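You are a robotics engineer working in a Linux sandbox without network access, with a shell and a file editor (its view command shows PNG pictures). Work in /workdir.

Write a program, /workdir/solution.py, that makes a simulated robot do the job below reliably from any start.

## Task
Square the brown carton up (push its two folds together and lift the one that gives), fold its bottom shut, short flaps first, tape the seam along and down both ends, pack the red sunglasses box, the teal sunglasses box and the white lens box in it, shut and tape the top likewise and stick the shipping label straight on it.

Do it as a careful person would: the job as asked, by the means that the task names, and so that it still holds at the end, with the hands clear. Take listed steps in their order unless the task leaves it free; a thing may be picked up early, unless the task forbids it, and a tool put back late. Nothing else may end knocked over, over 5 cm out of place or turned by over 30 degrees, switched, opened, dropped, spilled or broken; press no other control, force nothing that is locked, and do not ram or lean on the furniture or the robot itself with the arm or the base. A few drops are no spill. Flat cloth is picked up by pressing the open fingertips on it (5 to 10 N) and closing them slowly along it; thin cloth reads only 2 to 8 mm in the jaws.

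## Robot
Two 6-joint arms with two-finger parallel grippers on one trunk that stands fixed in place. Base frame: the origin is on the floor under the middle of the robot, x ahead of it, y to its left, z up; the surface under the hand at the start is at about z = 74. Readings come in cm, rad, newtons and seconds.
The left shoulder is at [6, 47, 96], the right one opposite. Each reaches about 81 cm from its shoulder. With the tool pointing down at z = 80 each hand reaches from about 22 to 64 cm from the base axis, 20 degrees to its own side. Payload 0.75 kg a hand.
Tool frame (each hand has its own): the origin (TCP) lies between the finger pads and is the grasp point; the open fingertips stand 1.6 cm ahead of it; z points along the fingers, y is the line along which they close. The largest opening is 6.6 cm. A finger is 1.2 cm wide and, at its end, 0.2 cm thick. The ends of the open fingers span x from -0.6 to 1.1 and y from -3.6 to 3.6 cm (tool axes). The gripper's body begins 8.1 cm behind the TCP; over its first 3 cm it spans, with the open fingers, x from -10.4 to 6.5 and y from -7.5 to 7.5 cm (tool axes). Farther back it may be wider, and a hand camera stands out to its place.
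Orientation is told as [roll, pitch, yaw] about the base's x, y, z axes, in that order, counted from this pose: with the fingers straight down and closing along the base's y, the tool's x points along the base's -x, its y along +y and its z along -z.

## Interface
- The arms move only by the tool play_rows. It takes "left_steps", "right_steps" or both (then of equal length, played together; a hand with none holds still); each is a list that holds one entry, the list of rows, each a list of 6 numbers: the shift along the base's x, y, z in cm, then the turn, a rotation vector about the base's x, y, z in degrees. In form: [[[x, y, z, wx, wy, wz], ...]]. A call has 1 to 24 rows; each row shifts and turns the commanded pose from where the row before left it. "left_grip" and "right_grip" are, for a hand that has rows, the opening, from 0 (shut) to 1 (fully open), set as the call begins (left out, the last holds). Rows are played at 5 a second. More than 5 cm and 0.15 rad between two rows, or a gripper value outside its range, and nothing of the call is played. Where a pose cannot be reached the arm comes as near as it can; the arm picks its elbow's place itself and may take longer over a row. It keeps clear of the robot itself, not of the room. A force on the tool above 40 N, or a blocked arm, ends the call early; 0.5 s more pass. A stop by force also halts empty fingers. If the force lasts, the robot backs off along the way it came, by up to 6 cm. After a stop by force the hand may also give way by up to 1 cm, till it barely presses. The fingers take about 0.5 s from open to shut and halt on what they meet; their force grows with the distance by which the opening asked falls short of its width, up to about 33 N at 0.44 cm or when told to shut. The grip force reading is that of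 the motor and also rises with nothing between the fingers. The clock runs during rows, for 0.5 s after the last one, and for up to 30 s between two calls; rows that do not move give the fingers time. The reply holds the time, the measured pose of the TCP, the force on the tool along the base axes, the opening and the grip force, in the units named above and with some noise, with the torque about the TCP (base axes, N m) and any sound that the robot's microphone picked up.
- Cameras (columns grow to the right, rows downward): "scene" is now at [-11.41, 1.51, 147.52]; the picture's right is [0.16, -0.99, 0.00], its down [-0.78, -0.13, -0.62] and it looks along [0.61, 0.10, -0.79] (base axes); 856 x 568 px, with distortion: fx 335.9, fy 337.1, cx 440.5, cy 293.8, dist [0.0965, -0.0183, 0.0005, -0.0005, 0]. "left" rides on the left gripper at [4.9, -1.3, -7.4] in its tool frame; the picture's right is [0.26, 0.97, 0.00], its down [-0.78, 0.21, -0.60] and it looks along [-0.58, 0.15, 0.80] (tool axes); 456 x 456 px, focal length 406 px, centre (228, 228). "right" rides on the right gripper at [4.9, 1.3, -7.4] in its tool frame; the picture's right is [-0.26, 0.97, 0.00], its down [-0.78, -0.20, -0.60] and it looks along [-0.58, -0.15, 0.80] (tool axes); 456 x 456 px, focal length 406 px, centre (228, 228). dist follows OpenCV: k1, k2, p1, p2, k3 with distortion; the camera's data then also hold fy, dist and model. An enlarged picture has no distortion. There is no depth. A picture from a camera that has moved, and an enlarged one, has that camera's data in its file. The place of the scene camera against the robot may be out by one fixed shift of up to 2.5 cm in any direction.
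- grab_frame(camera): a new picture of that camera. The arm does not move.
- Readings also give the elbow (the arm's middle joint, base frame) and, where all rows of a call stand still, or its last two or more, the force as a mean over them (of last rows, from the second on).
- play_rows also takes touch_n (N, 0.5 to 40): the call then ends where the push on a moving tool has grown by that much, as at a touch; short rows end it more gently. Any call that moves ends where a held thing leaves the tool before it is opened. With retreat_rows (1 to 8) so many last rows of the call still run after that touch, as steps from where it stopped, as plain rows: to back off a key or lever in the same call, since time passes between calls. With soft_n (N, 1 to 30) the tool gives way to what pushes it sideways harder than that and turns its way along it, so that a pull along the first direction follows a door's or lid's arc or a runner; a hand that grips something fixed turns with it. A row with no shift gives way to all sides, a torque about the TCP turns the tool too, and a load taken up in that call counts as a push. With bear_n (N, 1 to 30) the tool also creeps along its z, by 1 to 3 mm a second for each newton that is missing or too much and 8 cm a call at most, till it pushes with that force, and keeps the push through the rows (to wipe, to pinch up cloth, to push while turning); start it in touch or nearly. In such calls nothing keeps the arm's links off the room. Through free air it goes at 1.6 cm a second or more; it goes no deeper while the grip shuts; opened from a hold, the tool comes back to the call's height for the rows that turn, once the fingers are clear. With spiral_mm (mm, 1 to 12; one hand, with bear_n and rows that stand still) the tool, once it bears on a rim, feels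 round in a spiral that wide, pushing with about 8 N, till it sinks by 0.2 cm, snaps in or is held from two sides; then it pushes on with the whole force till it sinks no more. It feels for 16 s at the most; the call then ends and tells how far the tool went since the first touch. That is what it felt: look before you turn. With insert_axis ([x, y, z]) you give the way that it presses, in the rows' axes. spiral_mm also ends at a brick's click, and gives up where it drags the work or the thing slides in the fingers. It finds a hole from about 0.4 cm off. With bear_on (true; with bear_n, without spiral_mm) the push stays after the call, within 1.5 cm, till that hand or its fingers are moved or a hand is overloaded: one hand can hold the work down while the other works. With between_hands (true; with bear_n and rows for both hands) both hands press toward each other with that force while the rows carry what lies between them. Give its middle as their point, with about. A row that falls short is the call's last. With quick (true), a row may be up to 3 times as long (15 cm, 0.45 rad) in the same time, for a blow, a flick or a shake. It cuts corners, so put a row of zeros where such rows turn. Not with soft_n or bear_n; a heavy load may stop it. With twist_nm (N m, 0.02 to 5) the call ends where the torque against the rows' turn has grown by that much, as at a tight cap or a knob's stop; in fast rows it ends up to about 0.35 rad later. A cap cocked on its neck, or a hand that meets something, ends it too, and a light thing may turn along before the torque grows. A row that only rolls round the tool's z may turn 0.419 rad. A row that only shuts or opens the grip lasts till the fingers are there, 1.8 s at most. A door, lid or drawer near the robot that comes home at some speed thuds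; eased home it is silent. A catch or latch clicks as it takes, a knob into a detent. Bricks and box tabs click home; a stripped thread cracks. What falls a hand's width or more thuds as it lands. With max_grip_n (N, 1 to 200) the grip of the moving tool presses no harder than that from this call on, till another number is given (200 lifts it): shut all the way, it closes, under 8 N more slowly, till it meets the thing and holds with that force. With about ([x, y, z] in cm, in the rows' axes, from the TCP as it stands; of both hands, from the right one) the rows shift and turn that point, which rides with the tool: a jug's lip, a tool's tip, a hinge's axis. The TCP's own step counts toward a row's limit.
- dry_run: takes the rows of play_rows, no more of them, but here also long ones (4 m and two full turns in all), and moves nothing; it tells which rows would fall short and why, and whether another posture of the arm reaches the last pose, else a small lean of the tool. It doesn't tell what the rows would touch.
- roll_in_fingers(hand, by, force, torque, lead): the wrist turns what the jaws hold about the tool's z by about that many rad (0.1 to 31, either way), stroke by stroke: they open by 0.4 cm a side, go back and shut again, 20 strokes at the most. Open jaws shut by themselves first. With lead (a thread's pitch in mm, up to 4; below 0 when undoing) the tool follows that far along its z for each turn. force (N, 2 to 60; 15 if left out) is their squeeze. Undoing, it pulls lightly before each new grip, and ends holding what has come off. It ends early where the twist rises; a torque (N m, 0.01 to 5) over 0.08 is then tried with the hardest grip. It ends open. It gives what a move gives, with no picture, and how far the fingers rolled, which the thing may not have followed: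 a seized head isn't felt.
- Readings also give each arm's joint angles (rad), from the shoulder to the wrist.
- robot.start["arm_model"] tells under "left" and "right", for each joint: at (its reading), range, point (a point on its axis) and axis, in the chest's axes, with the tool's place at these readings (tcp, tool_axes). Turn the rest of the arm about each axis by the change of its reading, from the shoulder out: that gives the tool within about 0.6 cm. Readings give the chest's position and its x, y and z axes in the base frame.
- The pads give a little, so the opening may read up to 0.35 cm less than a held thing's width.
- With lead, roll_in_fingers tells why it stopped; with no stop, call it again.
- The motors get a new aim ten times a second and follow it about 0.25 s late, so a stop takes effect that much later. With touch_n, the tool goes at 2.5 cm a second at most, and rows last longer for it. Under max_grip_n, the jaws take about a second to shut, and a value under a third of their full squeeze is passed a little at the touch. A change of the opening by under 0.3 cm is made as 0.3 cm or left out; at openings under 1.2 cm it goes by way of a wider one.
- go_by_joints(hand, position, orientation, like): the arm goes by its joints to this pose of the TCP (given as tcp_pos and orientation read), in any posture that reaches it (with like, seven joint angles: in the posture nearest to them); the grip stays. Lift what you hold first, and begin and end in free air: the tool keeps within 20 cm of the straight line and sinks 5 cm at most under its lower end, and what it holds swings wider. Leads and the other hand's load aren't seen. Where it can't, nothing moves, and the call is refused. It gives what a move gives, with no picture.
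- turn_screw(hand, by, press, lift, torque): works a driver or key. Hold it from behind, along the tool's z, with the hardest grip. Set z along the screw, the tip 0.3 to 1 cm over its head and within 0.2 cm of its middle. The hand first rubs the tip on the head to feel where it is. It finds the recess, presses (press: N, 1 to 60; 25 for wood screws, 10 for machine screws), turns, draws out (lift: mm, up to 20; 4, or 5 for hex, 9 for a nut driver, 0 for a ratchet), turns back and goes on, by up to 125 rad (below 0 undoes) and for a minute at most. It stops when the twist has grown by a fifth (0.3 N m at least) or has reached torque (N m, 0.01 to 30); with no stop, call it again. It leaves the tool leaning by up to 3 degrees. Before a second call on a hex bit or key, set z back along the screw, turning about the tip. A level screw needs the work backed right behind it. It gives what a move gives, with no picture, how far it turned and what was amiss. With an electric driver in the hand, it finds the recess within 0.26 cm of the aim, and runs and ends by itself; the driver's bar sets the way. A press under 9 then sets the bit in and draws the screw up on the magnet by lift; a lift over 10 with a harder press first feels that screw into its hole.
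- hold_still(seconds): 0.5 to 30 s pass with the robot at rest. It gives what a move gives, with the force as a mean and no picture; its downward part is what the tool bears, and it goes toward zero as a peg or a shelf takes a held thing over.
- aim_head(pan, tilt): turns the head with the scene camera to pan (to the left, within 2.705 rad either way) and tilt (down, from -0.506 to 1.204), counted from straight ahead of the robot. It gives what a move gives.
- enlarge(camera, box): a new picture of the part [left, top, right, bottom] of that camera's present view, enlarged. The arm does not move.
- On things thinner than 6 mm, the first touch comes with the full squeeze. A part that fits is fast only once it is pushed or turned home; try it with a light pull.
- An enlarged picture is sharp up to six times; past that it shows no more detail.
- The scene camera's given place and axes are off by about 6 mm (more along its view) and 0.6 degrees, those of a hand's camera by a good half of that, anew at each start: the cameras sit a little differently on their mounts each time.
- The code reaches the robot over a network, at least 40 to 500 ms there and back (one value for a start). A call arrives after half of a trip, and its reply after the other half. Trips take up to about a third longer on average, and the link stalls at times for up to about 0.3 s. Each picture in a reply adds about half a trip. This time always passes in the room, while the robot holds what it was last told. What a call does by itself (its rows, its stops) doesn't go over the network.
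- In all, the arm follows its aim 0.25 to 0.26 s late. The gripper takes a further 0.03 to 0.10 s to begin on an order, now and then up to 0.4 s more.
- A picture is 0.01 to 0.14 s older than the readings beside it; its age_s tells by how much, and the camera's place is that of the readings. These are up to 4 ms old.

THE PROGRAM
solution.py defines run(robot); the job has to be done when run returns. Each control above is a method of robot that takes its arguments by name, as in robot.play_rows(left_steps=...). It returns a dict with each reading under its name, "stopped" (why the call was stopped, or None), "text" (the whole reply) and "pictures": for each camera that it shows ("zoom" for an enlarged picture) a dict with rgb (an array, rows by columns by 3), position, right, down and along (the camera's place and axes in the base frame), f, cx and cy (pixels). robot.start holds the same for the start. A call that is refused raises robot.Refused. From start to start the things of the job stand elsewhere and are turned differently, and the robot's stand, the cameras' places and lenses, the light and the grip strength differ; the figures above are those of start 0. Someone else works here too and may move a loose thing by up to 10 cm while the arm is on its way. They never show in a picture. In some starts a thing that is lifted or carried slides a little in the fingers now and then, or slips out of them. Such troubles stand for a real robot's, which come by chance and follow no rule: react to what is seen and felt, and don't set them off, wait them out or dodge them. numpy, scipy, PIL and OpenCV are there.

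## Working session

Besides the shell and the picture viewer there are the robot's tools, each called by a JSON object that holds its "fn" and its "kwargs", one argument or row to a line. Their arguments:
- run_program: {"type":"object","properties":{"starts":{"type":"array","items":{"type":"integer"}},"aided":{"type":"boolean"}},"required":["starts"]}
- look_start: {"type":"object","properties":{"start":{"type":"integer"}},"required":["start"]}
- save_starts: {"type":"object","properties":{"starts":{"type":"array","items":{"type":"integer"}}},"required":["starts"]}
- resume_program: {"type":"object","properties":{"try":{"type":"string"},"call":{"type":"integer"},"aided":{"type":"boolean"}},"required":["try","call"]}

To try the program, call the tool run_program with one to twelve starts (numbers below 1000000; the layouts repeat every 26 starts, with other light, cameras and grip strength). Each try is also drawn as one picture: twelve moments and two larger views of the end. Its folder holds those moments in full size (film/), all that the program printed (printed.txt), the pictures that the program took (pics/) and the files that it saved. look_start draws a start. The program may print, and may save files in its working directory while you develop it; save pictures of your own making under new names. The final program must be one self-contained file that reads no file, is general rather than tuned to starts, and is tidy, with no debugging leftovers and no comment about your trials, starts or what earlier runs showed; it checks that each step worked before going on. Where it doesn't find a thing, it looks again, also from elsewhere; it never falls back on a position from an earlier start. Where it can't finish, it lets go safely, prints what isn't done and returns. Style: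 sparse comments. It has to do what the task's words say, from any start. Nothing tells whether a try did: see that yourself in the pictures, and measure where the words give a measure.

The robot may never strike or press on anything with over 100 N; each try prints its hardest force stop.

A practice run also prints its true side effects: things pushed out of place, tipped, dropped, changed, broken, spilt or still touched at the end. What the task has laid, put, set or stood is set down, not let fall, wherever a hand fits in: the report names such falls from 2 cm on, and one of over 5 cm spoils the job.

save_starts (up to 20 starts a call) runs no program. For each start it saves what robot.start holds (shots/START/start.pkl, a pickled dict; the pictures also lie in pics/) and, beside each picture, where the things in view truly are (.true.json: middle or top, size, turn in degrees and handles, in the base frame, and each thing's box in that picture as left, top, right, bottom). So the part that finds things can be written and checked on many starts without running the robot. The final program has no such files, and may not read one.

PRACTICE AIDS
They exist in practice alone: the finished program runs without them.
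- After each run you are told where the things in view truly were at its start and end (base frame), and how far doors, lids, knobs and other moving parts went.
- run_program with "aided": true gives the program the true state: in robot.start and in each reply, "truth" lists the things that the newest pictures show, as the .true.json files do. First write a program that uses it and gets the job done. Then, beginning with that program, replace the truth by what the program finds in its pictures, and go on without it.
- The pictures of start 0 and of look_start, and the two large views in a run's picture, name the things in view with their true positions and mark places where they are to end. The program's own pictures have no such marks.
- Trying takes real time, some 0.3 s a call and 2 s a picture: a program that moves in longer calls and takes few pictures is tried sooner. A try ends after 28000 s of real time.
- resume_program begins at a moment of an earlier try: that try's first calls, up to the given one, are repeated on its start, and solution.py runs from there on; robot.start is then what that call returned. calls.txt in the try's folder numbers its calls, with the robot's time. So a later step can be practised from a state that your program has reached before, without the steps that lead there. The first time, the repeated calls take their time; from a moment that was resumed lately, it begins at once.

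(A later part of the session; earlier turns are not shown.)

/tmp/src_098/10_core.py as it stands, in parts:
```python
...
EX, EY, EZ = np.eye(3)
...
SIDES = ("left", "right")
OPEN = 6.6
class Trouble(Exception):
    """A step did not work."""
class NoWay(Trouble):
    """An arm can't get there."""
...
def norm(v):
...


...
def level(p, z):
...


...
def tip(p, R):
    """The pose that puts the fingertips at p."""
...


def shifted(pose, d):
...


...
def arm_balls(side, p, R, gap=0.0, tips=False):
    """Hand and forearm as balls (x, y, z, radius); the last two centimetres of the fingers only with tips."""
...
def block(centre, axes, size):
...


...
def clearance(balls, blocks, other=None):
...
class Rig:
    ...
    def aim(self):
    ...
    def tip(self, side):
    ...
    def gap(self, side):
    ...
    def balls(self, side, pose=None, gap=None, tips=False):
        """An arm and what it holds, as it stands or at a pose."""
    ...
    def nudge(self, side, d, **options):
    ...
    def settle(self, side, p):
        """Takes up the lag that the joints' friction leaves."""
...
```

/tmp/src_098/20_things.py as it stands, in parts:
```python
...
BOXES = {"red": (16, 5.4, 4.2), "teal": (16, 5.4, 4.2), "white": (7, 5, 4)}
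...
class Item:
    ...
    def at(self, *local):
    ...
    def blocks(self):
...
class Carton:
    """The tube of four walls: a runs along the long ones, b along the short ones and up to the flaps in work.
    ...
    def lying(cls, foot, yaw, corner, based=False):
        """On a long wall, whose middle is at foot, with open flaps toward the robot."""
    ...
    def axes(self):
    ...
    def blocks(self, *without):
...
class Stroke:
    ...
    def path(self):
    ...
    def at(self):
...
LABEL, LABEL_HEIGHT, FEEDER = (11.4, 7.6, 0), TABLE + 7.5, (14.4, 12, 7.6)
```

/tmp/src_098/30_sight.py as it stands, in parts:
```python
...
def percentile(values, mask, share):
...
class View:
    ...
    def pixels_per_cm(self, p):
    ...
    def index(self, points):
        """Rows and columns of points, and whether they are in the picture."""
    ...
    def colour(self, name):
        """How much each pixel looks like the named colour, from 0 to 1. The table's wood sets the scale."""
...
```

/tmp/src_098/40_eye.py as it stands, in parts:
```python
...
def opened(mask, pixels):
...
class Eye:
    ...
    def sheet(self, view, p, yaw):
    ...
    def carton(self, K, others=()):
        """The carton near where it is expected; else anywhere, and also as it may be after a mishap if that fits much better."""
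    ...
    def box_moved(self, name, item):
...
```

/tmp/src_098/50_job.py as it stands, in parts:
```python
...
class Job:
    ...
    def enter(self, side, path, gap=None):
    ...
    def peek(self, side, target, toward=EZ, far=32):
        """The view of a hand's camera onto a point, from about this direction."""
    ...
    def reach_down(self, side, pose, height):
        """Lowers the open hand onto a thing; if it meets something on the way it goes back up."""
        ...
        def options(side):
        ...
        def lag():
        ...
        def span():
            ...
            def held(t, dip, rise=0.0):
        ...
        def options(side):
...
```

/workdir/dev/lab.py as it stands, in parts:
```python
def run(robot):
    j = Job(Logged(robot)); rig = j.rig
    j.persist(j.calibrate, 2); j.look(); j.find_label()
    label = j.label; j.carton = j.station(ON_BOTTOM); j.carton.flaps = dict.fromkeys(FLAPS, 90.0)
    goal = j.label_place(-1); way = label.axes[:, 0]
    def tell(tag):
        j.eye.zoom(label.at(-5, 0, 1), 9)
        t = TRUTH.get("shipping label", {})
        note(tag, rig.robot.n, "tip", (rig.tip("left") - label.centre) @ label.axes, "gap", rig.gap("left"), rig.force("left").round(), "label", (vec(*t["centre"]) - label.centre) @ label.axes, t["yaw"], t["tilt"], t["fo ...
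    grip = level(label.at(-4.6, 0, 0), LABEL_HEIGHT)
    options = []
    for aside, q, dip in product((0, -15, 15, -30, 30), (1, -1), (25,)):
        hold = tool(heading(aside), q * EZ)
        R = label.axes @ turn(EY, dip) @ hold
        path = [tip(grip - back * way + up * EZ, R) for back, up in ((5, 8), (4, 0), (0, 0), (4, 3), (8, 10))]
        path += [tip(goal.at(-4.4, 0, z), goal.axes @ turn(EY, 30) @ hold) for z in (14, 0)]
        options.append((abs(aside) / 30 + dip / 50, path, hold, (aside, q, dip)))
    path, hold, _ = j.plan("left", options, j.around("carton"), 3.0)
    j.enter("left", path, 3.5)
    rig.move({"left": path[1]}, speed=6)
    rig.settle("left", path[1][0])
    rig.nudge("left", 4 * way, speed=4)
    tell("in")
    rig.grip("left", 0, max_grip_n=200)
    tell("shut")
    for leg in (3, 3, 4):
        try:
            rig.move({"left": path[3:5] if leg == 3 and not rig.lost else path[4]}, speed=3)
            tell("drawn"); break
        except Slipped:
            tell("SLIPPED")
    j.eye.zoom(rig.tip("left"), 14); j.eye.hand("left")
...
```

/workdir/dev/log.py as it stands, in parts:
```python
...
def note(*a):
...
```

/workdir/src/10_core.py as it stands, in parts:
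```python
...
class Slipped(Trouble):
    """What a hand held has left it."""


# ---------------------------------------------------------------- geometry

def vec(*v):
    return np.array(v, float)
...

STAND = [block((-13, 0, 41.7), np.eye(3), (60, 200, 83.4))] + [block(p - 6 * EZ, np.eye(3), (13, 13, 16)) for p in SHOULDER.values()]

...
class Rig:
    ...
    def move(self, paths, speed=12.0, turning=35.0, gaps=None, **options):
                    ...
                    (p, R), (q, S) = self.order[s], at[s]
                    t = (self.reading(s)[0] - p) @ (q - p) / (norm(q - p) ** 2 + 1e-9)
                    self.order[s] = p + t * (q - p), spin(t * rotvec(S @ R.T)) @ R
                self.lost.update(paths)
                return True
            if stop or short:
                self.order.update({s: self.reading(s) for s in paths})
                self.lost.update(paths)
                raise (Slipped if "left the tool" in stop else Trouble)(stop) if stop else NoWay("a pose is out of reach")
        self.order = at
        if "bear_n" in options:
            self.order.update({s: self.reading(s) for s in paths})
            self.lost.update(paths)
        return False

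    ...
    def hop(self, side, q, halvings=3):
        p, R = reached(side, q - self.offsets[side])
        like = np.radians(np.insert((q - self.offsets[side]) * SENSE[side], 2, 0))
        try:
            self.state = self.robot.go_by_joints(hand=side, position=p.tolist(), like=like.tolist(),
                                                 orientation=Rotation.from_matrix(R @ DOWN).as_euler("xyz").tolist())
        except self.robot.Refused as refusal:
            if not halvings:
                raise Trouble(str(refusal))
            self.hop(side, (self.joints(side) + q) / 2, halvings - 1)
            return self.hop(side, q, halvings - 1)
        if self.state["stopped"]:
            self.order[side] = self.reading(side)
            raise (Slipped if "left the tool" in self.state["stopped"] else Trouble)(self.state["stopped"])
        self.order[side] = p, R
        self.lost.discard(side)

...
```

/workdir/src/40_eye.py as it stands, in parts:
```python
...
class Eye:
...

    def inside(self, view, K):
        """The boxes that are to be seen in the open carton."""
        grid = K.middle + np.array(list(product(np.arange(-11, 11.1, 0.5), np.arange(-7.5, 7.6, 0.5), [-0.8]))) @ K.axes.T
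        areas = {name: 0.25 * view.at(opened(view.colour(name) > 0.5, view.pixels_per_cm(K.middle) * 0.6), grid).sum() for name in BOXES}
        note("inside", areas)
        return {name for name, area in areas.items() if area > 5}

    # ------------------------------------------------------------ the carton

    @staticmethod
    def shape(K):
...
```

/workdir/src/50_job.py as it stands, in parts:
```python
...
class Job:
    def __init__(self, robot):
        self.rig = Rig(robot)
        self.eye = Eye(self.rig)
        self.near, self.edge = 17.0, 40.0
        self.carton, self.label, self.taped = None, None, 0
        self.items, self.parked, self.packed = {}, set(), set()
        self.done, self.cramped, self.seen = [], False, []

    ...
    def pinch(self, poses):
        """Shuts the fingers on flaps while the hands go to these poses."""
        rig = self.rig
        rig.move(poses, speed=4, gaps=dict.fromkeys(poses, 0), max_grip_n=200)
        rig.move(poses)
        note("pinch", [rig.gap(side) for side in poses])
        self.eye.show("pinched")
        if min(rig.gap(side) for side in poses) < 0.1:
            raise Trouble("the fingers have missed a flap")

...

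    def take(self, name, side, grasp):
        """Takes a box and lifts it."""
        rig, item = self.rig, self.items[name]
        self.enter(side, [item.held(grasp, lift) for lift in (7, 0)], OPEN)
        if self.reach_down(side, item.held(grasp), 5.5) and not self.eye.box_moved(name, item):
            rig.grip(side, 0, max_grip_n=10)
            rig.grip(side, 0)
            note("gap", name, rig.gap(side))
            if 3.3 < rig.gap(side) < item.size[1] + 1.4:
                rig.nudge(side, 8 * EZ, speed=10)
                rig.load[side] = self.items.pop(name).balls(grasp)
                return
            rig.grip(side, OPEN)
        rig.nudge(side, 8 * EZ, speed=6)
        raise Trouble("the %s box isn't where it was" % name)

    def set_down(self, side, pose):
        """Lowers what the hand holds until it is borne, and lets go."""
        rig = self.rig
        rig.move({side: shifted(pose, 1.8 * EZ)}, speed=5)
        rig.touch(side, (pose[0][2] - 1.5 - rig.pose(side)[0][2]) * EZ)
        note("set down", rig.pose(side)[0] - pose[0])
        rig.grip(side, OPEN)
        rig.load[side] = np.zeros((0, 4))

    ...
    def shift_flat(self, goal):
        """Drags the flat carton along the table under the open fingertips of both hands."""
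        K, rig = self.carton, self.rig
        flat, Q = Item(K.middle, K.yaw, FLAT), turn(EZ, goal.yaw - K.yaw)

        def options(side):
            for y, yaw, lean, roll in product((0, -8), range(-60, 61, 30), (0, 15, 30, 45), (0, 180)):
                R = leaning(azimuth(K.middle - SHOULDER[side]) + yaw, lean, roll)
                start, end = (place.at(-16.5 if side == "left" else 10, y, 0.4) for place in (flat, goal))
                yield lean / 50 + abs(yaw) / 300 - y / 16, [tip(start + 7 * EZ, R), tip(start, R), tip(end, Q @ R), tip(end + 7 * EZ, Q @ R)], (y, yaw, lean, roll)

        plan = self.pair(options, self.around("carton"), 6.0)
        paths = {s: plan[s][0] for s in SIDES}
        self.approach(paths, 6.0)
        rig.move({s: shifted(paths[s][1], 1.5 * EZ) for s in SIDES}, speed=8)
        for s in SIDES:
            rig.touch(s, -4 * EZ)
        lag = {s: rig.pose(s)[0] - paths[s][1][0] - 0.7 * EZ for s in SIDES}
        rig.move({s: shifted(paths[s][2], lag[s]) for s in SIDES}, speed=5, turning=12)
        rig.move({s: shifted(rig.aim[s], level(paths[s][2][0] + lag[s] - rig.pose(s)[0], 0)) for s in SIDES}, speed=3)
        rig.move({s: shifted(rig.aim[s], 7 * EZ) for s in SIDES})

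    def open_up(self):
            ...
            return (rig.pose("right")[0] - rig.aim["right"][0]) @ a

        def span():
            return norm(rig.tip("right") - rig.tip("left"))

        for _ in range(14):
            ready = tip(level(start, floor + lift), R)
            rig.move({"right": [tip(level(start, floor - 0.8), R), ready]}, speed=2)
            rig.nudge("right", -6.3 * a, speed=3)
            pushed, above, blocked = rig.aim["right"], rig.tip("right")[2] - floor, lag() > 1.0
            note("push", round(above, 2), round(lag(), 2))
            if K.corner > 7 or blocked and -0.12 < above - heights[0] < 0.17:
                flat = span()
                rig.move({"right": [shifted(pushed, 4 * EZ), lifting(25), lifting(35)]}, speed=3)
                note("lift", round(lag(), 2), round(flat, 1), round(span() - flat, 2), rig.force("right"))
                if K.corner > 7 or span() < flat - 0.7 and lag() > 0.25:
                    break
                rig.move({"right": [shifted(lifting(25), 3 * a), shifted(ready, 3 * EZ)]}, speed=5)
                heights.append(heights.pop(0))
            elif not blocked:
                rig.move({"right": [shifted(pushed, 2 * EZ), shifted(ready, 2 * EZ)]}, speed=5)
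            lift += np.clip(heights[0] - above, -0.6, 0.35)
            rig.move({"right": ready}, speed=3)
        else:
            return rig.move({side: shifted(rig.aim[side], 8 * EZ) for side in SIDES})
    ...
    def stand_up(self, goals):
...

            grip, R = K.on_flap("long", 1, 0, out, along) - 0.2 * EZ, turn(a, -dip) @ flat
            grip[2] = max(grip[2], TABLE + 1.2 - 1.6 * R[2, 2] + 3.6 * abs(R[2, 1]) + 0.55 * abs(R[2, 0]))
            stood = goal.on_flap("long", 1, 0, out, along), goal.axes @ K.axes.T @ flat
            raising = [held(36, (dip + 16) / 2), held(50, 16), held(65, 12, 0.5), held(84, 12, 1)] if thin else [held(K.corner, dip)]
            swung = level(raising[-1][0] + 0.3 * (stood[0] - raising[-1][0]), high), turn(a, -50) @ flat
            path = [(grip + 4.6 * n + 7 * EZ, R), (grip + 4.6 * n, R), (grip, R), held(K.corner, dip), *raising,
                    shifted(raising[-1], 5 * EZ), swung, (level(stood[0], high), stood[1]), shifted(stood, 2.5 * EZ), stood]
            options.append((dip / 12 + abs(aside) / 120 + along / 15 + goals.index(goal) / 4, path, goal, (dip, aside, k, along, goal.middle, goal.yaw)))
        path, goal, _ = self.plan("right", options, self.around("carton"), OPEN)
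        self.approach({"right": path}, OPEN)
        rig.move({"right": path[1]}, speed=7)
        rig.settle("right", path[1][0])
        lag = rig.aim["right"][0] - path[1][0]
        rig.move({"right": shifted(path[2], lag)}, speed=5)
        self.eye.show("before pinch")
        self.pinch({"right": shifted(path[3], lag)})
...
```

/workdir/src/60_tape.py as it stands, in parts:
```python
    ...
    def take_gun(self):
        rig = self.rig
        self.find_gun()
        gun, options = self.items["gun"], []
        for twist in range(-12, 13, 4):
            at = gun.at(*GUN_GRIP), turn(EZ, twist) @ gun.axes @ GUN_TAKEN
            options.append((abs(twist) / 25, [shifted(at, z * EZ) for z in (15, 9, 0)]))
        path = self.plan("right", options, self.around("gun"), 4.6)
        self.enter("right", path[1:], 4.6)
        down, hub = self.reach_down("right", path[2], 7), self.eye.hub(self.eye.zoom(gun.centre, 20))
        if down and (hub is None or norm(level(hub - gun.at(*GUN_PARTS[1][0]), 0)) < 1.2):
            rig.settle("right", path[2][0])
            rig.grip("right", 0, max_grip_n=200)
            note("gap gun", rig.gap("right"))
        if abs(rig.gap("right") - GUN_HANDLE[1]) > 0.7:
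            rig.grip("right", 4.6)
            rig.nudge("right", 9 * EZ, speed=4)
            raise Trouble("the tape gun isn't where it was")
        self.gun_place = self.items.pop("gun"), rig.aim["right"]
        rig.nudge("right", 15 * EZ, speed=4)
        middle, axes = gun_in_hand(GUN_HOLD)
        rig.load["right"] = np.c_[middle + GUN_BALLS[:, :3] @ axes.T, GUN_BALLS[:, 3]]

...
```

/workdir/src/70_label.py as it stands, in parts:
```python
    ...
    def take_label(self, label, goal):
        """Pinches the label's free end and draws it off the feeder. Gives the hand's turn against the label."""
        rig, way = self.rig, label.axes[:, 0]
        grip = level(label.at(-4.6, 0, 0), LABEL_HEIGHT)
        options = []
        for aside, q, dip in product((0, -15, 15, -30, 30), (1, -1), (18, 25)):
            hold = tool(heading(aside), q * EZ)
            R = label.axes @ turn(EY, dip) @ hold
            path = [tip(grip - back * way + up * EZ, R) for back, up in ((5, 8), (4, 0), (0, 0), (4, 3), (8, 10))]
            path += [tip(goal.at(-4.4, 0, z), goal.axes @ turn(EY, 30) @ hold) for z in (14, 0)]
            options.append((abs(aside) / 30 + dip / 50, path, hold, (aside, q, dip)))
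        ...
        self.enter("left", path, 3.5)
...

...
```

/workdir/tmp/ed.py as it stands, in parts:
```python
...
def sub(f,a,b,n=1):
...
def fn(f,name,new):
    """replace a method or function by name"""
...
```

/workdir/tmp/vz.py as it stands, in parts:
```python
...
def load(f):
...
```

{"fn": "run_program", "kwargs": {
  "starts": [0,2,9,10],
  "aided": true
}}

```text
start 0: the program ran to its end; ended at 234 s after 104 calls; force stops 0; side effects: parcel label is still touched; picture: runs/099_start0/film.png
truly, at the start (base frame, cm): brown carton middle [41.3, -1.8, 74.2], turned -74.0 degrees; red sunglasses box middle [32.8, 24.5, 76.1], turned -107.0 degrees; brown carton inside top [37.0, -3.0, 82.8], turned -74.0 degrees; teal sunglasses box middle [43.3, 33.3, 76.1], turned 93.0 degrees; white lens box middle [50.0, 18.2, 76.0], turned 160.0 degrees; shipping label middle [62.6, 30.6, 81.5], turned -75.0 degrees; brown carton left bottom flap middle [31.7, -0.9, 74.9], turned to 0.0 degrees (shut 90.0, open 0.0); brown carton front bottom flap middle [32.3, -4.4, 74.2], turned to 0.0 degrees (shut 90.0, open 0.0); brown carton left wall middle [40.3, 1.6, 74.9], turned to 2.0 degrees (shut 90.0, open 0.0); brown carton back bottom flap middle [37.0, -20.7, 75.2], turned to 0.0 degrees (shut 90.0, open 0.0); brown carton left top flap middle [48.9, 4.1, 74.9], turned to 0.0 degrees (shut 90.0, open 0.0); brown carton back wall middle [46.0, -18.1, 75.2], turned to 178.0 degrees (shut 90.0, open 0.0); brown carton front top flap middle [50.3, 0.8, 74.2], turned to 0.0 degrees (shut 90.0, open 0.0); label feeder middle [65.1, 31.3, 77.7], turned -75.0 degrees; brown carton back top flap middle [55.0, -15.5, 75.2], turned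 to 0.0 degrees (shut 90.0, open 0.0)
truly, at the end (base frame, cm): red sunglasses box middle [32.8, 24.5, 76.1], turned -107.0 degrees; teal sunglasses box middle [46.5, 34.2, 76.1], turned 102.0 degrees; white lens box middle [50.0, 18.2, 76.0], turned 160.0 degrees; shipping label middle [35.5, -18.1, 94.2], turned -127.0 degrees; brown carton back bottom flap middle [37.0, -20.7, 75.2], turned to 0.0 degrees (shut 90.0, open 0.0); brown carton right bottom flap middle [38.3, -24.0, 74.5], turned to -0.0 degrees (shut 90.0, open 0.0); brown carton front bottom flap middle [32.3, -4.4, 74.2], turned to 0.0 degrees (shut 90.0, open 0.0); brown carton back wall middle [46.0, -18.1, 75.2], turned to 178.0 degrees (shut 90.0, open 0.0); brown carton left bottom flap middle [31.7, -0.9, 74.9], turned to 0.0 degrees (shut 90.0, open 0.0); brown carton left wall middle [40.3, 1.6, 74.9], turned to 2.0 degrees (shut 90.0, open 0.0); brown carton back top flap middle [55.0, -15.5, 75.2], turned to 0.0 degrees (shut 90.0, open 0.0); brown carton front top flap middle [50.3, 0.8, 74.2], turned to 0.0 degrees (shut 90.0, open 0.0); red tape gun middle [45.9, -36.7, 76.9], turned 2.0 degrees; brown carton left top flap middle [48.9, 4.1, 74.9], turned to 0.0 degrees (shut 90.0, open 0.0)
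truly, parts that move: brown carton left bottom flap turns from 90 (shut) to 0 (open) degrees: 0 at the start, 0 to 0 on the way, 0 at the end; brown carton front bottom flap turns from 90 (shut) to 0 (open) degrees: 0 at the start, 0 to 0 on the way, 0 at the end; brown carton left wall turns from 90 (shut) to 0 (open) degrees: 2 at the start, 2 to 2 on the way, 2 at the end; brown carton back bottom flap turns from 90 (shut) to 0 (open) degrees: 0 at the start, 0 to 0 on the way, 0 at the end; brown carton left top flap turns from 90 (shut) to 0 (open) degrees: 0 at the start, 0 to 0 on the way, 0 at the end; brown carton back wall turns from 90 (shut) to 0 (open) degrees: 178 at the start, 178 to 178 on the way, 178 at the end; brown carton front top flap turns from 90 (shut) to 0 (open) degrees: 0 at the start, 0 to 0 on the way, 0 at the end; brown carton back top flap turns from 90 (shut) to 0 (open) degrees: 0 at the start, 0 to 0 on the way, 0 at the end

start 2: the program ran to its end; ended at 219 s after 99 calls; force stops 0; side effects: parcel label is still touched; picture: runs/099_start2/film.png
truly, at the start (base frame, cm): red sunglasses box middle [45.2, 10.1, 76.1], turned 15.0 degrees; brown carton inside top [47.2, -18.4, 82.8], turned -101.0 degrees; teal sunglasses box middle [38.7, 22.8, 76.1], turned 147.0 degrees; white lens box middle [49.7, -1.1, 76.0], turned 169.0 degrees; shipping label middle [64.7, 10.0, 81.5], turned -74.0 degrees; brown carton back bottom flap middle [39.2, -34.2, 75.2], turned to 0.0 degrees (shut 90.0, open 0.0); brown carton back wall middle [48.4, -35.9, 75.2], turned to 178.0 degrees (shut 90.0, open 0.0); brown carton front bottom flap middle [42.4, -17.5, 74.2], turned to 0.0 degrees (shut 90.0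, open 0.0); brown carton left bottom flap middle [43.4, -14.1, 74.9], turned to 0.0 degrees (shut 90.0, open 0.0); brown carton right bottom flap middle [38.9, -37.7, 74.5], turned to -0.0 degrees (shut 90.0, open 0.0); brown carton left wall middle [52.2, -15.8, 74.9], turned to 2.0 degrees (shut 90.0, open 0.0); brown carton back top flap middle [57.6, -37.7, 75.2], turned to 0.0 degrees (shut 90.0, open 0.0); brown carton front top flap middle [60.8, -21.0, 74.2], turned to 0.0 degrees (shut 90.0, open 0.0); brown carton left top flap middle [61.1, -17.5, 74.9], turned to 0.0 degrees (shut 90.0, open 0.0); red tape gun middle [47.7, -55.5, 76.9], turned 5.0 degrees; carton leaflet middle [79.6, -33.8, 87.3], turned -94.0 degrees
truly, at the end (base frame, cm): brown carton middle [51.6, -19.3, 74.2], turned -101.0 degrees; red sunglasses box middle [45.5, 10.1, 76.1], turned 15.0 degrees; teal sunglasses box middle [38.7, 22.8, 76.1], turned 147.0 degrees; white lens box middle [49.7, -1.1, 76.0], turned 169.0 degrees; shipping label middle [34.9, -17.9, 91.6], turned -125.0 degrees; brown carton left bottom flap middle [43.4, -14.1, 74.9], turned to 0.0 degrees (shut 90.0, open 0.0); brown carton front bottom flap middle [42.4, -17.5, 74.2], turned to 0.0 degrees (shut 90.0, open 0.0); brown carton back bottom flap middle [39.2, -34.2, 75.2], turned to 0.0 degrees (shut 90.0, open 0.0); brown carton left wall middle [52.2, -15.8, 74.9], turned to 2.0 degrees (shut 90.0, open 0.0); brown carton right bottom flap middle [38.9, -37.7, 74.5], turned to -0.0 degrees (shut 90.0, open 0.0); brown carton back wall middle [48.4, -35.9, 75.2], turned to 178.0 degrees (shut 90.0, open 0.0); brown carton left top flap middle [61.1, -17.5, 74.9], turned to 0.0 degrees (shut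 90.0, open 0.0); brown carton front top flap middle [60.8, -21.0, 74.2], turned to 0.0 degrees (shut 90.0, open 0.0); red tape gun middle [47.7, -55.5, 76.9], turned 5.0 degrees; brown carton back top flap middle [57.6, -37.7, 75.2], turned to 0.0 degrees (shut 90.0, open 0.0)
truly, parts that move: brown carton back bottom flap turns from 90 (shut) to 0 (open) degrees: 0 at the start, 0 to 0 on the way, 0 at the end; brown carton back wall turns from 90 (shut) to 0 (open) degrees: 178 at the start, 178 to 178 on the way, 178 at the end; brown carton front bottom flap turns from 90 (shut) to 0 (open) degrees: 0 at the start, 0 to 0 on the way, 0 at the end; brown carton left bottom flap turns from 90 (shut) to 0 (open) degrees: 0 at the start, 0 to 0 on the way, 0 at the end; brown carton right bottom flap turns from 90 (shut) to 0 (open) degrees: -0 at the start, -0 to -0 on the way, -0 at the end; brown carton left wall turns from 90 (shut) to 0 (open) degrees: 2 at the start, 2 to 2 on the way, 2 at the end; brown carton back top flap turns from 90 (shut) to 0 (open) degrees: 0 at the start, 0 to 0 on the way, 0 at the end; brown carton front top flap turns from 90 (shut) to 0 (open) degrees: 0 at the start, 0 to 0 on the way, 0 at the end

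start 9: the program ran to its end; ended at 221 s after 103 calls; force stops 0; side effects: none; picture: runs/099_start9/film.png
truly, at the start (base frame, cm): brown carton middle [32.8, -13.4, 74.2], turned -91.0 degrees; red sunglasses box middle [34.0, 13.1, 76.1], turned 162.0 degrees; brown carton inside top [28.3, -13.4, 82.8], turned -91.0 degrees; teal sunglasses box middle [34.0, 27.5, 76.1], turned -138.0 degrees; white lens box middle [53.1, 3.5, 76.0], turned 58.0 degrees; shipping label middle [59.8, 19.1, 81.5], turned -89.0 degrees; brown carton left wall middle [32.8, -9.9, 74.9], turned to 2.0 degrees (shut 90.0, open 0.0); brown carton left bottom flap middle [23.8, -9.8, 74.9], turned to 0.0 degrees (shut 90.0, open 0.0); brown carton left top flap middle [41.8, -10.0, 74.9], turned to 0.0 degrees (shut 90.0, open 0.0); brown carton front bottom flap middle [23.4, -13.3, 74.2], turned to 0.0 degrees (shut 90.0, open 0.0); brown carton front top flap middle [42.2, -13.5, 74.2], turned to 0.0 degrees (shut 90.0, open 0.0); brown carton back wall middle [32.6, -30.4, 75.2], turned to 178.0 degrees (shut 90.0, open 0.0); brown carton back bottom flap middle [23.2, -30.3, 75.2], turned to 0.0 degrees (shut 90.0, open 0.0); brown carton back top flap middle [42.0, -30.5, 75.2], turned to 0.0 degrees (shut 90.0, open 0.0); label feeder middle [62.4, 19.2, 77.7], turned -89.0 degrees
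truly, at the end (base frame, cm): red sunglasses box middle [34.0, 13.1, 76.1], turned 162.0 degrees; brown carton inside top [28.3, -13.4, 82.8], turned -91.0 degrees; teal sunglasses box middle [34.0, 27.5, 76.1], turned -138.0 degrees; white lens box middle [53.1, 3.5, 76.0], turned 58.0 degrees; shipping label middle [54.5, 19.5, 78.8], turned -89.0 degrees; brown carton left wall middle [32.8, -9.9, 74.9], turned to 2.0 degrees (shut 90.0, open 0.0); brown carton left bottom flap middle [23.8, -9.8, 74.9], turned to 0.0 degrees (shut 90.0, open 0.0); brown carton front bottom flap middle [23.4, -13.3, 74.2], turned to 0.0 degrees (shut 90.0, open 0.0); brown carton left top flap middle [41.8, -10.0, 74.9], turned to 0.0 degrees (shut 90.0, open 0.0); brown carton front top flap middle [42.2, -13.5, 74.2], turned to 0.0 degrees (shut 90.0, open 0.0); brown carton back wall middle [32.6, -30.4, 75.2], turned to 178.0 degrees (shut 90.0, open 0.0); brown carton back bottom flap middle [23.2, -30.3, 75.2], turned to 0.0 degrees (shut 90.0, open 0.0); brown carton back top flap middle [42.0, -30.5, 75.2], turned to 0.0 degrees (shut 90.0, open 0.0); brown carton right wall middle [32.6, -33.9, 74.5], turned to 2.0 degrees (shut 90.0, open 0.0); brown carton right top flap middle [41.6, -34.0, 74.5], turned to -0.0 degrees (shut 90.0, open 0.0); red tape gun middle [49.8, -50.2, 76.9], turned 3.0 degrees
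truly, parts that move: brown carton left wall turns from 90 (shut) to 0 (open) degrees: 2 at the start, 2 to 2 on the way, 2 at the end; brown carton left bottom flap turns from 90 (shut) to 0 (open) degrees: 0 at the start, 0 to 0 on the way, 0 at the end; brown carton left top flap turns from 90 (shut) to 0 (open) degrees: 0 at the start, 0 to 0 on the way, 0 at the end; brown carton front bottom flap turns from 90 (shut) to 0 (open) degrees: 0 at the start, 0 to 0 on the way, 0 at the end; brown carton front top flap turns from 90 (shut) to 0 (open) degrees: 0 at the start, 0 to 0 on the way, 0 at the end; brown carton back wall turns from 90 (shut) to 0 (open) degrees: 178 at the start, 178 to 178 on the way, 178 at the end; brown carton back bottom flap turns from 90 (shut) to 0 (open) degrees: 0 at the start, 0 to 0 on the way, 0 at the end; brown carton back top flap turns from 90 (shut) to 0 (open) degrees: 0 at the start, 0 to 0 on the way, 0 at the end

start 10: the program ran to its end; ended at 178 s after 98 calls; force stops 0; side effects: parcel label is still touched; picture: runs/099_start10/film.png
truly, at the start (base frame, cm): brown carton middle [41.5, -16.8, 74.2], turned -64.0 degrees; red sunglasses box middle [39.6, 10.4, 76.1], turned 24.0 degrees; brown carton inside top [37.5, -18.7, 82.8], turned -64.0 degrees; teal sunglasses box middle [40.3, 24.4, 76.1], turned 176.0 degrees; white lens box middle [60.5, 2.2, 76.0], turned 22.0 degrees; shipping label middle [62.9, 14.1, 81.5], turned -83.0 degrees; brown carton left wall middle [40.0, -13.6, 74.9], turned to 2.0 degrees (shut 90.0, open 0.0); brown carton left bottom flap middle [31.9, -17.5, 74.9], turned to 0.0 degrees (shut 90.0, open 0.0); brown carton front bottom flap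 middle [33.1, -20.9, 74.2], turned to 0.0 degrees (shut 90.0, open 0.0); brown carton left top flap middle [48.1, -9.7, 74.9], turned to 0.0 degrees (shut 90.0, open 0.0); brown carton front top flap middle [50.0, -12.7, 74.2], turned to 0.0 degrees (shut 90.0, open 0.0); brown carton back wall middle [48.9, -32.1, 75.2], turned to 178.0 degrees (shut 90.0, open 0.0); brown carton back bottom flap middle [40.5, -36.1, 75.2], turned to 0.0 degrees (shut 90.0, open 0.0); brown carton back top flap middle [57.4, -28.0, 75.2], turned to 0.0 degrees (shut 90.0, open 0.0); label feeder middle [65.5, 14.4, 77.7], turned -83.0 degrees; red tape gun middle [49.2, -54.6, 76.9], turned 16.0 degrees
truly, at the end (base frame, cm): brown carton middle [41.5, -16.8, 74.2], turned -64.0 degrees; red sunglasses box middle [43.8, 9.6, 76.1], turned 23.0 degrees; brown carton inside top [37.5, -18.7, 82.8], turned -64.0 degrees; teal sunglasses box middle [40.3, 24.4, 76.1], turned 176.0 degrees; white lens box middle [60.5, 2.2, 76.0], turned 22.0 degrees; shipping label middle [35.1, -16.8, 93.6], turned -129.0 degrees; brown carton left bottom flap middle [31.9, -17.5, 74.9], turned to 0.0 degrees (shut 90.0, open 0.0); brown carton left wall middle [40.0, -13.6, 74.9], turned to 2.0 degrees (shut 90.0, open 0.0); brown carton front bottom flap middle [33.1, -20.9, 74.2], turned to 0.0 degrees (shut 90.0, open 0.0); brown carton left top flap middle [48.1, -9.7, 74.9], turned to 0.0 degrees (shut 90.0, open 0.0); brown carton front top flap middle [50.0, -12.7, 74.2], turned to 0.0 degrees (shut 90.0, open 0.0); brown carton back bottom flap middle [40.5, -36.1, 75.2], turned to 0.0 degrees (shut 90.0, open 0.0); brown carton back wall middle [48.9, -32.1, 75.2], turned to 178.0 degrees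 (shut 90.0, open 0.0); brown carton back top flap middle [57.4, -28.0, 75.2], turned to 0.0 degrees (shut 90.0, open 0.0); red tape gun middle [49.2, -54.6, 76.9], turned 16.0 degrees
truly, parts that move: brown carton left wall turns from 90 (shut) to 0 (open) degrees: 2 at the start, 2 to 2 on the way, 2 at the end; brown carton left bottom flap turns from 90 (shut) to 0 (open) degrees: 0 at the start, 0 to 0 on the way, 0 at the end; brown carton front bottom flap turns from 90 (shut) to 0 (open) degrees: 0 at the start, 0 to 0 on the way, 0 at the end; brown carton left top flap turns from 90 (shut) to 0 (open) degrees: 0 at the start, 0 to 0 on the way, 0 at the end; brown carton front top flap turns from 90 (shut) to 0 (open) degrees: 0 at the start, 0 to 0 on the way, 0 at the end; brown carton back wall turns from 90 (shut) to 0 (open) degrees: 178 at the start, 178 to 178 on the way, 178 at the end; brown carton back bottom flap turns from 90 (shut) to 0 (open) degrees: 0 at the start, 0 to 0 on the way, 0 at the end; brown carton back top flap turns from 90 (shut) to 0 (open) degrees: 0 at the start, 0 to 0 on the way, 0 at the end
```

```bash
cd /workdir && for s in 0 2 9 10; do echo == $s; grep -E "^ *(in|shut|drawn|SLIPPED|plan|sheet)" runs/099_start$s/notes.txt | sed 's/  */ /g' | cut -c1-150; done; grep -n "" runs/099_start9/log.txt | tail -16 | cut -c1-150
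```

```text
== 0
 sheet [62.46 30.69 14.27] 35.75082989290756 0.8961302605433138
 plan left 1.74 (0, -1, 25)
 in 95 tip [-4.62 0.03 -0.17] gap 3.5 [-3. 1. 4.] label [ 0.11 -0.12 0. ] -75.0 0 [81.4, 81.6]
 shut 97 tip [-4.4 -0.01 0.23] gap 0.42 [-13. 2. 12.] label [ 0.21 -0.14 0.1 ] -74.0 0 [81.5, 81.7]
 drawn 99 tip [-12.67 0.15 8.26] gap 0.0 [ 3. -2. -2.] label [-8.81 0.09 5. ] -75.0 40 [83.0, 90.0]
== 2
 sheet [65.11 10.58 15.38] 35.11092772826112 0.9291294373336612
 plan left 1.45 (-15, 1, 25)
 in 90 tip [-4.55 0.06 0.03] gap 3.51 [-3. 2. 2.] label [-0.54 -0.45 0. ] -74.0 0 [81.4, 81.6]
 shut 92 tip [-4.2 -0.24 1.13] gap 0.16 [-7. 5. 13.] label [-0.33 -0.41 0.9 ] -70.0 0 [81.5, 83.3]
 drawn 94 tip [-12.5 0.45 7.89] gap 0.03 [ 2. -3. -3.] label [-9.38 0.22 4.4 ] -72.0 41 [82.2, 89.6]
== 9
 sheet [58.83 19.04 1.56] 37.82933372475135 0.9527419344065593
 plan left 1.74 (0, 1, 25)
 in 91 tip [-4.58 0.08 -0.1 ] gap 3.51 [-2. 2. 1.] label [0.97 0.03 0. ] -89.0 0 [81.4, 81.6]
 shut 93 tip [-4.56 0.06 0.02] gap 0.37 [-10. 5. 7.] label [0.97 0.03 0.1 ] -89.0 0 [81.5, 81.7]
 SLIPPED 95 tip [-8.31 0.18 1.2 ] gap 0.0 [ 1. -1. 0.] label [-4.32 0.58 -2.7 ] -89.0 58 [74.0, 83.6]
 drawn 97 tip [-12.38 -0.07 9.27] gap 0.0 [ 1. -2. -2.] label [-4.32 0.58 -2.7 ] -89.0 58 [74.0, 83.6]
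== 10
 sheet [64.77 14.27 7.13] 32.904005961284376 0.813810339155656
 plan left 1.74 (0, 1, 25)
 in 88 tip [-4.87 -1.11 1.48] gap 3.5 [-11. 2. 20.] label [-1.87 0.06 0. ] -83.0 0 [81.4, 81.6]
 shut 90 tip [-4.6 -1.15 2.1 ] gap 0.53 [-18. 5. 23.] label [-1.77 0.05 0.3 ] -83.0 0 [81.5, 82.1]
 drawn 93 tip [-12.6 0.2 8.38] gap 0.0 [ 3. -3. -2.] label [-10.28 1.31 3.9 ] -84.0 42 [81.6, 89.1]
89:88 play_  L d[ 0.9  0.2 -8.1] tip[49.1 18.1 80.9] F[-1.  2.  2.] g3.5 
90:89 play_  L d[ 0.5 -0.1 -0.1] tip[49.7 18.1 80.9] F[-2.  2.  1.] g3.5 
91:90 play_  L d[4. 0. 0.] tip[53.6 18.2 80.8] F[-2.  2.  1.] g3.5 
92:91 enlar {'camera': 'scene'} 
93:92 play_ {'left_grip': 0.0, 'max_grip_n': 200} L d[ 0.  0. -0.] tip[53.7 18.1 80.9] F[-10.   5.   7.] g0.4 
94:93 enlar {'camera': 'scene'} 
95:94 play_  L d[-8.4 -0.2 10.2] tip[49.9 18.2 82.1] F[ 1. -1.  0.] g0.0 STOP stopped in row 9 (left hand): the held thing left the tool; the commande
96:95 enlar {'camera': 'scene'} 
97:96 play_  L d[-4.2 -0.4  8.8] tip[45.9 17.8 90.3] F[ 1. -2. -2.] g0.0 
98:97 enlar {'camera': 'scene'} 
99:98 enlar {'camera': 'scene'} 
100:99 grab_ {'camera': 'left'} 
101:100 play_  L d[-13.6 -34.    8.3] tip[ 32.  -17.   99.1] F[-1.  5.  1.] g0.0 
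102:101 go_by {'hand': 'left'} L d[0 0 0] tip[ 31.9 -17.   98.6] F[ 0. -0.  2.] g0.0 
103:102 enlar {'camera': 'scene'} 
104:103 grab_ {'camera': 'left'} 
```

```bash
cd /workdir
python3 - <<'E'
import sys; sys.path.insert(0,'tmp')
from ed import *
# label
sub('70','grip = level(label.at(-4.6, 0, 0), LABEL_HEIGHT)','''label = self.eye.sheet(self.peek("left", label.centre, far=26), label.centre, label.yaw) or label
        grip, way = level(label.at(-4.3, 0, 0), LABEL_HEIGHT), label.axes[:, 0]''')
sub('70','''        rig, way = self.rig, label.axes[:, 0]
        label =''','''        rig = self.rig
        label =''')
sub('70','''        rig.nudge("left", 4 * way, speed=4)
''','''        rig.nudge("left", 4 * way, speed=4)
        rig.settle("left", path[2][0])
''')
# inside
fn('40','inside','''
    def inside(self, view, K):
        """The boxes that are to be seen in the open carton. The glare on the long ones is not taken for the white one."""
        grid = K.middle + np.array(list(product(np.arange(-11, 11.1, 0.5), np.arange(-7.5, 7.6, 0.5), [-0.8]))) @ K.axes.T
        seen = {name: view.at(opened(view.colour(name) > 0.5, view.pixels_per_cm(K.middle) * 0.6), grid) for name in BOXES}
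        along = (grid - K.middle) @ K.a * -np.sign(K.a[1])
        seen["white"] &= along > 1.5 + percentile(along, seen["red"] | seen["teal"], 98)
        note("inside", {name: 0.25 * cells.sum() for name, cells in seen.items()})
        return {name for name, cells in seen.items() if 0.25 * cells.sum() > 5}
''')
# drag
sub('50','paths[s][1][0] - 0.7 * EZ for s in SIDES}','paths[s][1][0] - 1.4 * EZ for s in SIDES}')
# box take
fn('50','take','''
    def take(self, name, side, grasp):
        """Takes a box and lifts it. If a finger lands on its top, the hand tries a little to either side."""
        rig, item = self.rig, self.items[name]
        self.enter(side, [item.held(grasp, lift) for lift in (7, 0)], OPEN)
        for dodge in (0, 0.6, -0.6, 1.2, -1.2):
            pose = shifted(item.held(grasp), dodge * level(item.held(grasp)[1][:, 1], 0))
            down = self.reach_down(side, pose, 4.5 if dodge else 5.5)
            if dodge == 0 and self.eye.box_moved(name, item):
                break
            if down:
                rig.grip(side, 0, max_grip_n=10)
                rig.grip(side, 0)
                note("gap", name, rig.gap(side))
                if 3.3 < rig.gap(side) < item.size[1] + 1.4:
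                    rig.nudge(side, 8 * EZ, speed=10)
                    rig.load[side] = self.items.pop(name).balls(grasp)
                    return
                rig.grip(side, OPEN)
                break
            rig.nudge(side, 3 * EZ, speed=6)
        rig.nudge(side, 8 * EZ, speed=6)
        raise Trouble("the %s box isn't where it was" % name)
''')
# blocked
sub('10','''                raise (Slipped if "left the tool" in stop else Trouble)(stop) if stop else NoWay("a pose is out of reach")''','''                raise mishap(stop or "a pose is out of reach")''')
sub('10','''            raise (Slipped if "left the tool" in self.state["stopped"] else Trouble)(self.state["stopped"])''','''            raise mishap(self.state["stopped"])''')
sub('10','''    """What a hand held has left it."""
''','''    """What a hand held has left it."""


def mishap(why):
    return (Slipped if "left the tool" in why else Trouble if "force" in why else NoWay)(why)
''')
sub('10','block((-13, 0, 41.7), np.eye(3), (60, 200, 83.4))','block((-12, 0, 42), np.eye(3), (60, 200, 84))')
# open_up
sub('50','''            rig.nudge("right", -6.3 * a, speed=3)
''','''            rig.nudge("right", -6.3 * a, speed=3)
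            for _ in range(2):
                if K.corner <= 7 and lag() < 1.0 and rig.tip("right")[2] < floor + 0.5:
                    rig.nudge("right", -a, speed=3)
''')
sub('50','''                if K.corner > 7 or span() < flat - 0.7 and lag() > 0.25:
''','''                if span() < flat - 0.7 and lag() > 0.25 or (K.corner > 7 or span() < flat - 0.7) and gaping():
''')
sub('50','''            return norm(rig.tip("right") - rig.tip("left"))
''','''            return norm(rig.tip("right") - rig.tip("left"))

        def gaping():
            return self.eye.carton(Carton.lying(K.foot, K.yaw, 25)).corner > 20
''')
# stand_up
sub('50','''            options.append((dip / 12 + abs(aside) / 120 + along / 15 + goals.index(goal) / 4, path, goal, (dip, aside, k, along, goal.middle, goal.yaw)))''',
'''            body = min(clearance(arm_balls("right", *pose, OPEN)[6:], K.blocks()) for pose in path[:4])
            cost = dip / 12 + abs(aside) / 120 + along / 15 + goals.index(goal) / 4 + 2 * max(0, 1 - body)
            options.append((cost, path, goal, (dip, aside, k, along, round(body, 1), goal.middle, goal.yaw)))''')
# gun home
sub('60','''        self.gun_place = self.items.pop("gun"), rig.aim["right"]
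''','''        self.gun_place = self.gun_place or (gun, rig.aim["right"])
        del self.items["gun"]
''')
sub('50','self.carton, self.label, self.taped = None, None, 0','self.carton, self.label, self.gun_place, self.taped = None, None, None, 0')
E
grep -h "STOP" runs/09[568]*/log.txt | sed 's/.*STOP //; s/row [0-9]*//; s/[0-9.]\+/N/g' | cut -c1-170 | sort | uniq -c; cat tmp/s4.py
```

```text
      1 stopped in  (left hand): the arm was blocked; the commanded pose is now the measured one 
    256 stopped in  (left hand): the force on the tool changed by as much as was asked; the commanded pose now lies on the row's line, as far along as the tool got 
      2 stopped in  (left hand): the force on the tool passed its limit at N N (the readings are from after the stop); the commanded pose is now the measured one 
      5 stopped in  (left hand): the held thing left the tool; the commanded pose is now the measured one 
      1 stopped in  (right hand): the arm was blocked; the commanded pose is now the measured one 
    206 stopped in  (right hand): the force on the tool changed by as much as was asked; the commanded pose now lies on the row's line, as far along as the tool got 
      4 stopped in  (right hand): the force on the tool passed its limit at N N (the readings are from after the stop); the commanded pose is now the measured one 
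      2 stopped in  (right hand): the held thing left the tool; the commanded pose is now the measured one 
exec(open('/workdir/tmp/off.py').read())
near=float(sys.argv[1])
for yaw in (-110,-95,-80,-65):
  for y in (-28,-20,-12,-4):
    out=[]
    for x in (38,43,48,53):
        j=job(near,40); K=j.carton=Carton.lying(vec(x,y+8.5,0),yaw,2); K.middle[:2]=(x,y)
        a=room(j.open_up); h=N[-1][-1][-1] if a>-9 else 9
        j.carton=Carton.lying(K.foot,yaw,28)
        b=room(j.stand_up,[Carton(vec(max(38,near+13),yy,ON_FLAPS),heading(w),corner=45) for yy,w in ((-5,-62),(-2,-76))]); d=N[-1][-1][:2] if b>-9 else ''
        out.append('%4.1f h%.1f %4.1f %-9s'%(a,h,b,d))
    print(yaw,y,' | '.join(out),flush=True)
```

```bash
cd /workdir && (time python3 tmp/s4.py 22) 2>&1 | cut -c1-140 | head -20; ls -d runs/09[0-2]*; for d in runs/09[12]*; do echo == $d; grep -i -E "slip|left the|drop|fell" $d/notes.txt | cut -c1-220 | head; done; ls dev
```

```text
-110 -28  1.5 h0.1 -9.0           |  1.0 h0.2  0.0 (60, 30)  |  0.2 h0.2  0.0 (28, 30)  | -9.0 h9.0  0.0 (20, 30) 
-110 -20  2.0 h0.1 -9.0           |  1.9 h0.1  0.0 (60, 30)  |  1.3 h0.2  0.0 (28, 30)  |  0.5 h0.2  0.0 (20, 30) 
-110 -12  2.0 h0.1 -9.0           |  2.0 h0.1  0.0 (60, 30)  |  2.0 h0.1  0.0 (28, 30)  |  1.3 h0.2  0.0 (20, 30) 
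-110 -4  2.0 h0.1 -9.0           |  2.0 h0.1  0.0 (60, 30)  |  2.0 h0.1  0.0 (28, 30)  |  1.8 h0.1  0.0 (20, 30) 
-95 -28  2.0 h0.1 -9.0           |  1.6 h0.2 -9.0           |  1.2 h0.1  0.0 (20, 30)  |  0.7 h0.2  1.5 (20, 60) 
-95 -20  2.0 h0.1 -9.0           |  2.0 h0.1  0.0 (60, 30)  |  1.9 h0.1  0.0 (20, 30)  |  1.7 h0.1  0.0 (20, 30) 
-95 -12  2.0 h0.1 -9.0           |  2.0 h0.1  0.0 (60, 30)  |  2.0 h0.1  0.0 (20, 30)  |  2.0 h0.1  0.0 (20, 30) 
-95 -4  2.0 h0.1 -9.0           |  2.0 h0.1  0.0 (60, 30)  |  2.0 h0.1  0.0 (20, 30)  |  2.0 h0.1  0.0 (20, 30) 
-80 -28  2.0 h0.1 -9.0           |  2.0 h0.1  1.4 (28, 60)  |  1.5 h0.1  1.5 (12, 60)  |  1.1 h0.2  1.5 (12, 60) 
-80 -20  2.0 h0.1 -9.0           |  2.0 h0.1  1.4 (28, 60)  |  2.0 h0.1  1.8 (20, 60)  |  2.0 h0.1  1.8 (20, 60) 
-80 -12  2.0 h0.1 -9.0           |  2.0 h0.1  1.4 (28, 60)  |  2.0 h0.1  0.0 (20, 30)  |  2.0 h0.1  1.8 (20, 60) 
-80 -4  2.0 h0.1 -9.0           |  2.0 h0.1  0.0 (52, 30)  |  2.0 h0.1  0.0 (20, 30)  |  2.0 h0.1  0.0 (12, 30) 
-65 -28  2.0 h0.1 -9.0           |  2.0 h0.1  1.5 (20, 60)  |  1.6 h0.1  1.8 (20, 60)  |  1.3 h0.2  1.5 (12, 60) 
-65 -20  1.5 h0.1  0.6 (28, 60)  |  2.0 h0.1  1.8 (28, 60)  |  2.0 h0.1  1.9 (12, 45)  |  1.9 h0.1  0.0 (12, 30) 
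-65 -12  1.9 h0.1  0.8 (28, 60)  |  2.0 h0.1  1.8 (28, 60)  |  2.0 h0.1  2.0 (12, 45)  |  2.0 h0.1  0.0 (12, 30) 
-65 -4  1.9 h0.1  0.8 (28, 60)  |  2.0 h0.1  1.8 (28, 60)  |  2.0 h0.1  0.0 (12, 30)  |  2.0 h0.1  2.0 (12, 45) 

real	1m25.733s
user	1m25.676s
sys	0m0.131s
runs/090_start3
runs/091_start3
runs/092_start3
== runs/091_start3
   TROUBLE 37 stopped in row 20 (right hand): the held thing left the tool; the commanded pose is now the measured one
== runs/092_start3
   TROUBLE 45 stopped in row 18 (right hand): the held thing left the tool; the commanded pose is now the measured one
d1.py
d2.py
gun.py
lab.py
last2.py
log.py
t1.py
t10.py
t11.py
t12.py
t13.py
t14.py
t2.py
t3.py
t4.py
t5.py
t6.py
t7.py
t8.py
t9.py
truth.py
x.py
y.py
```

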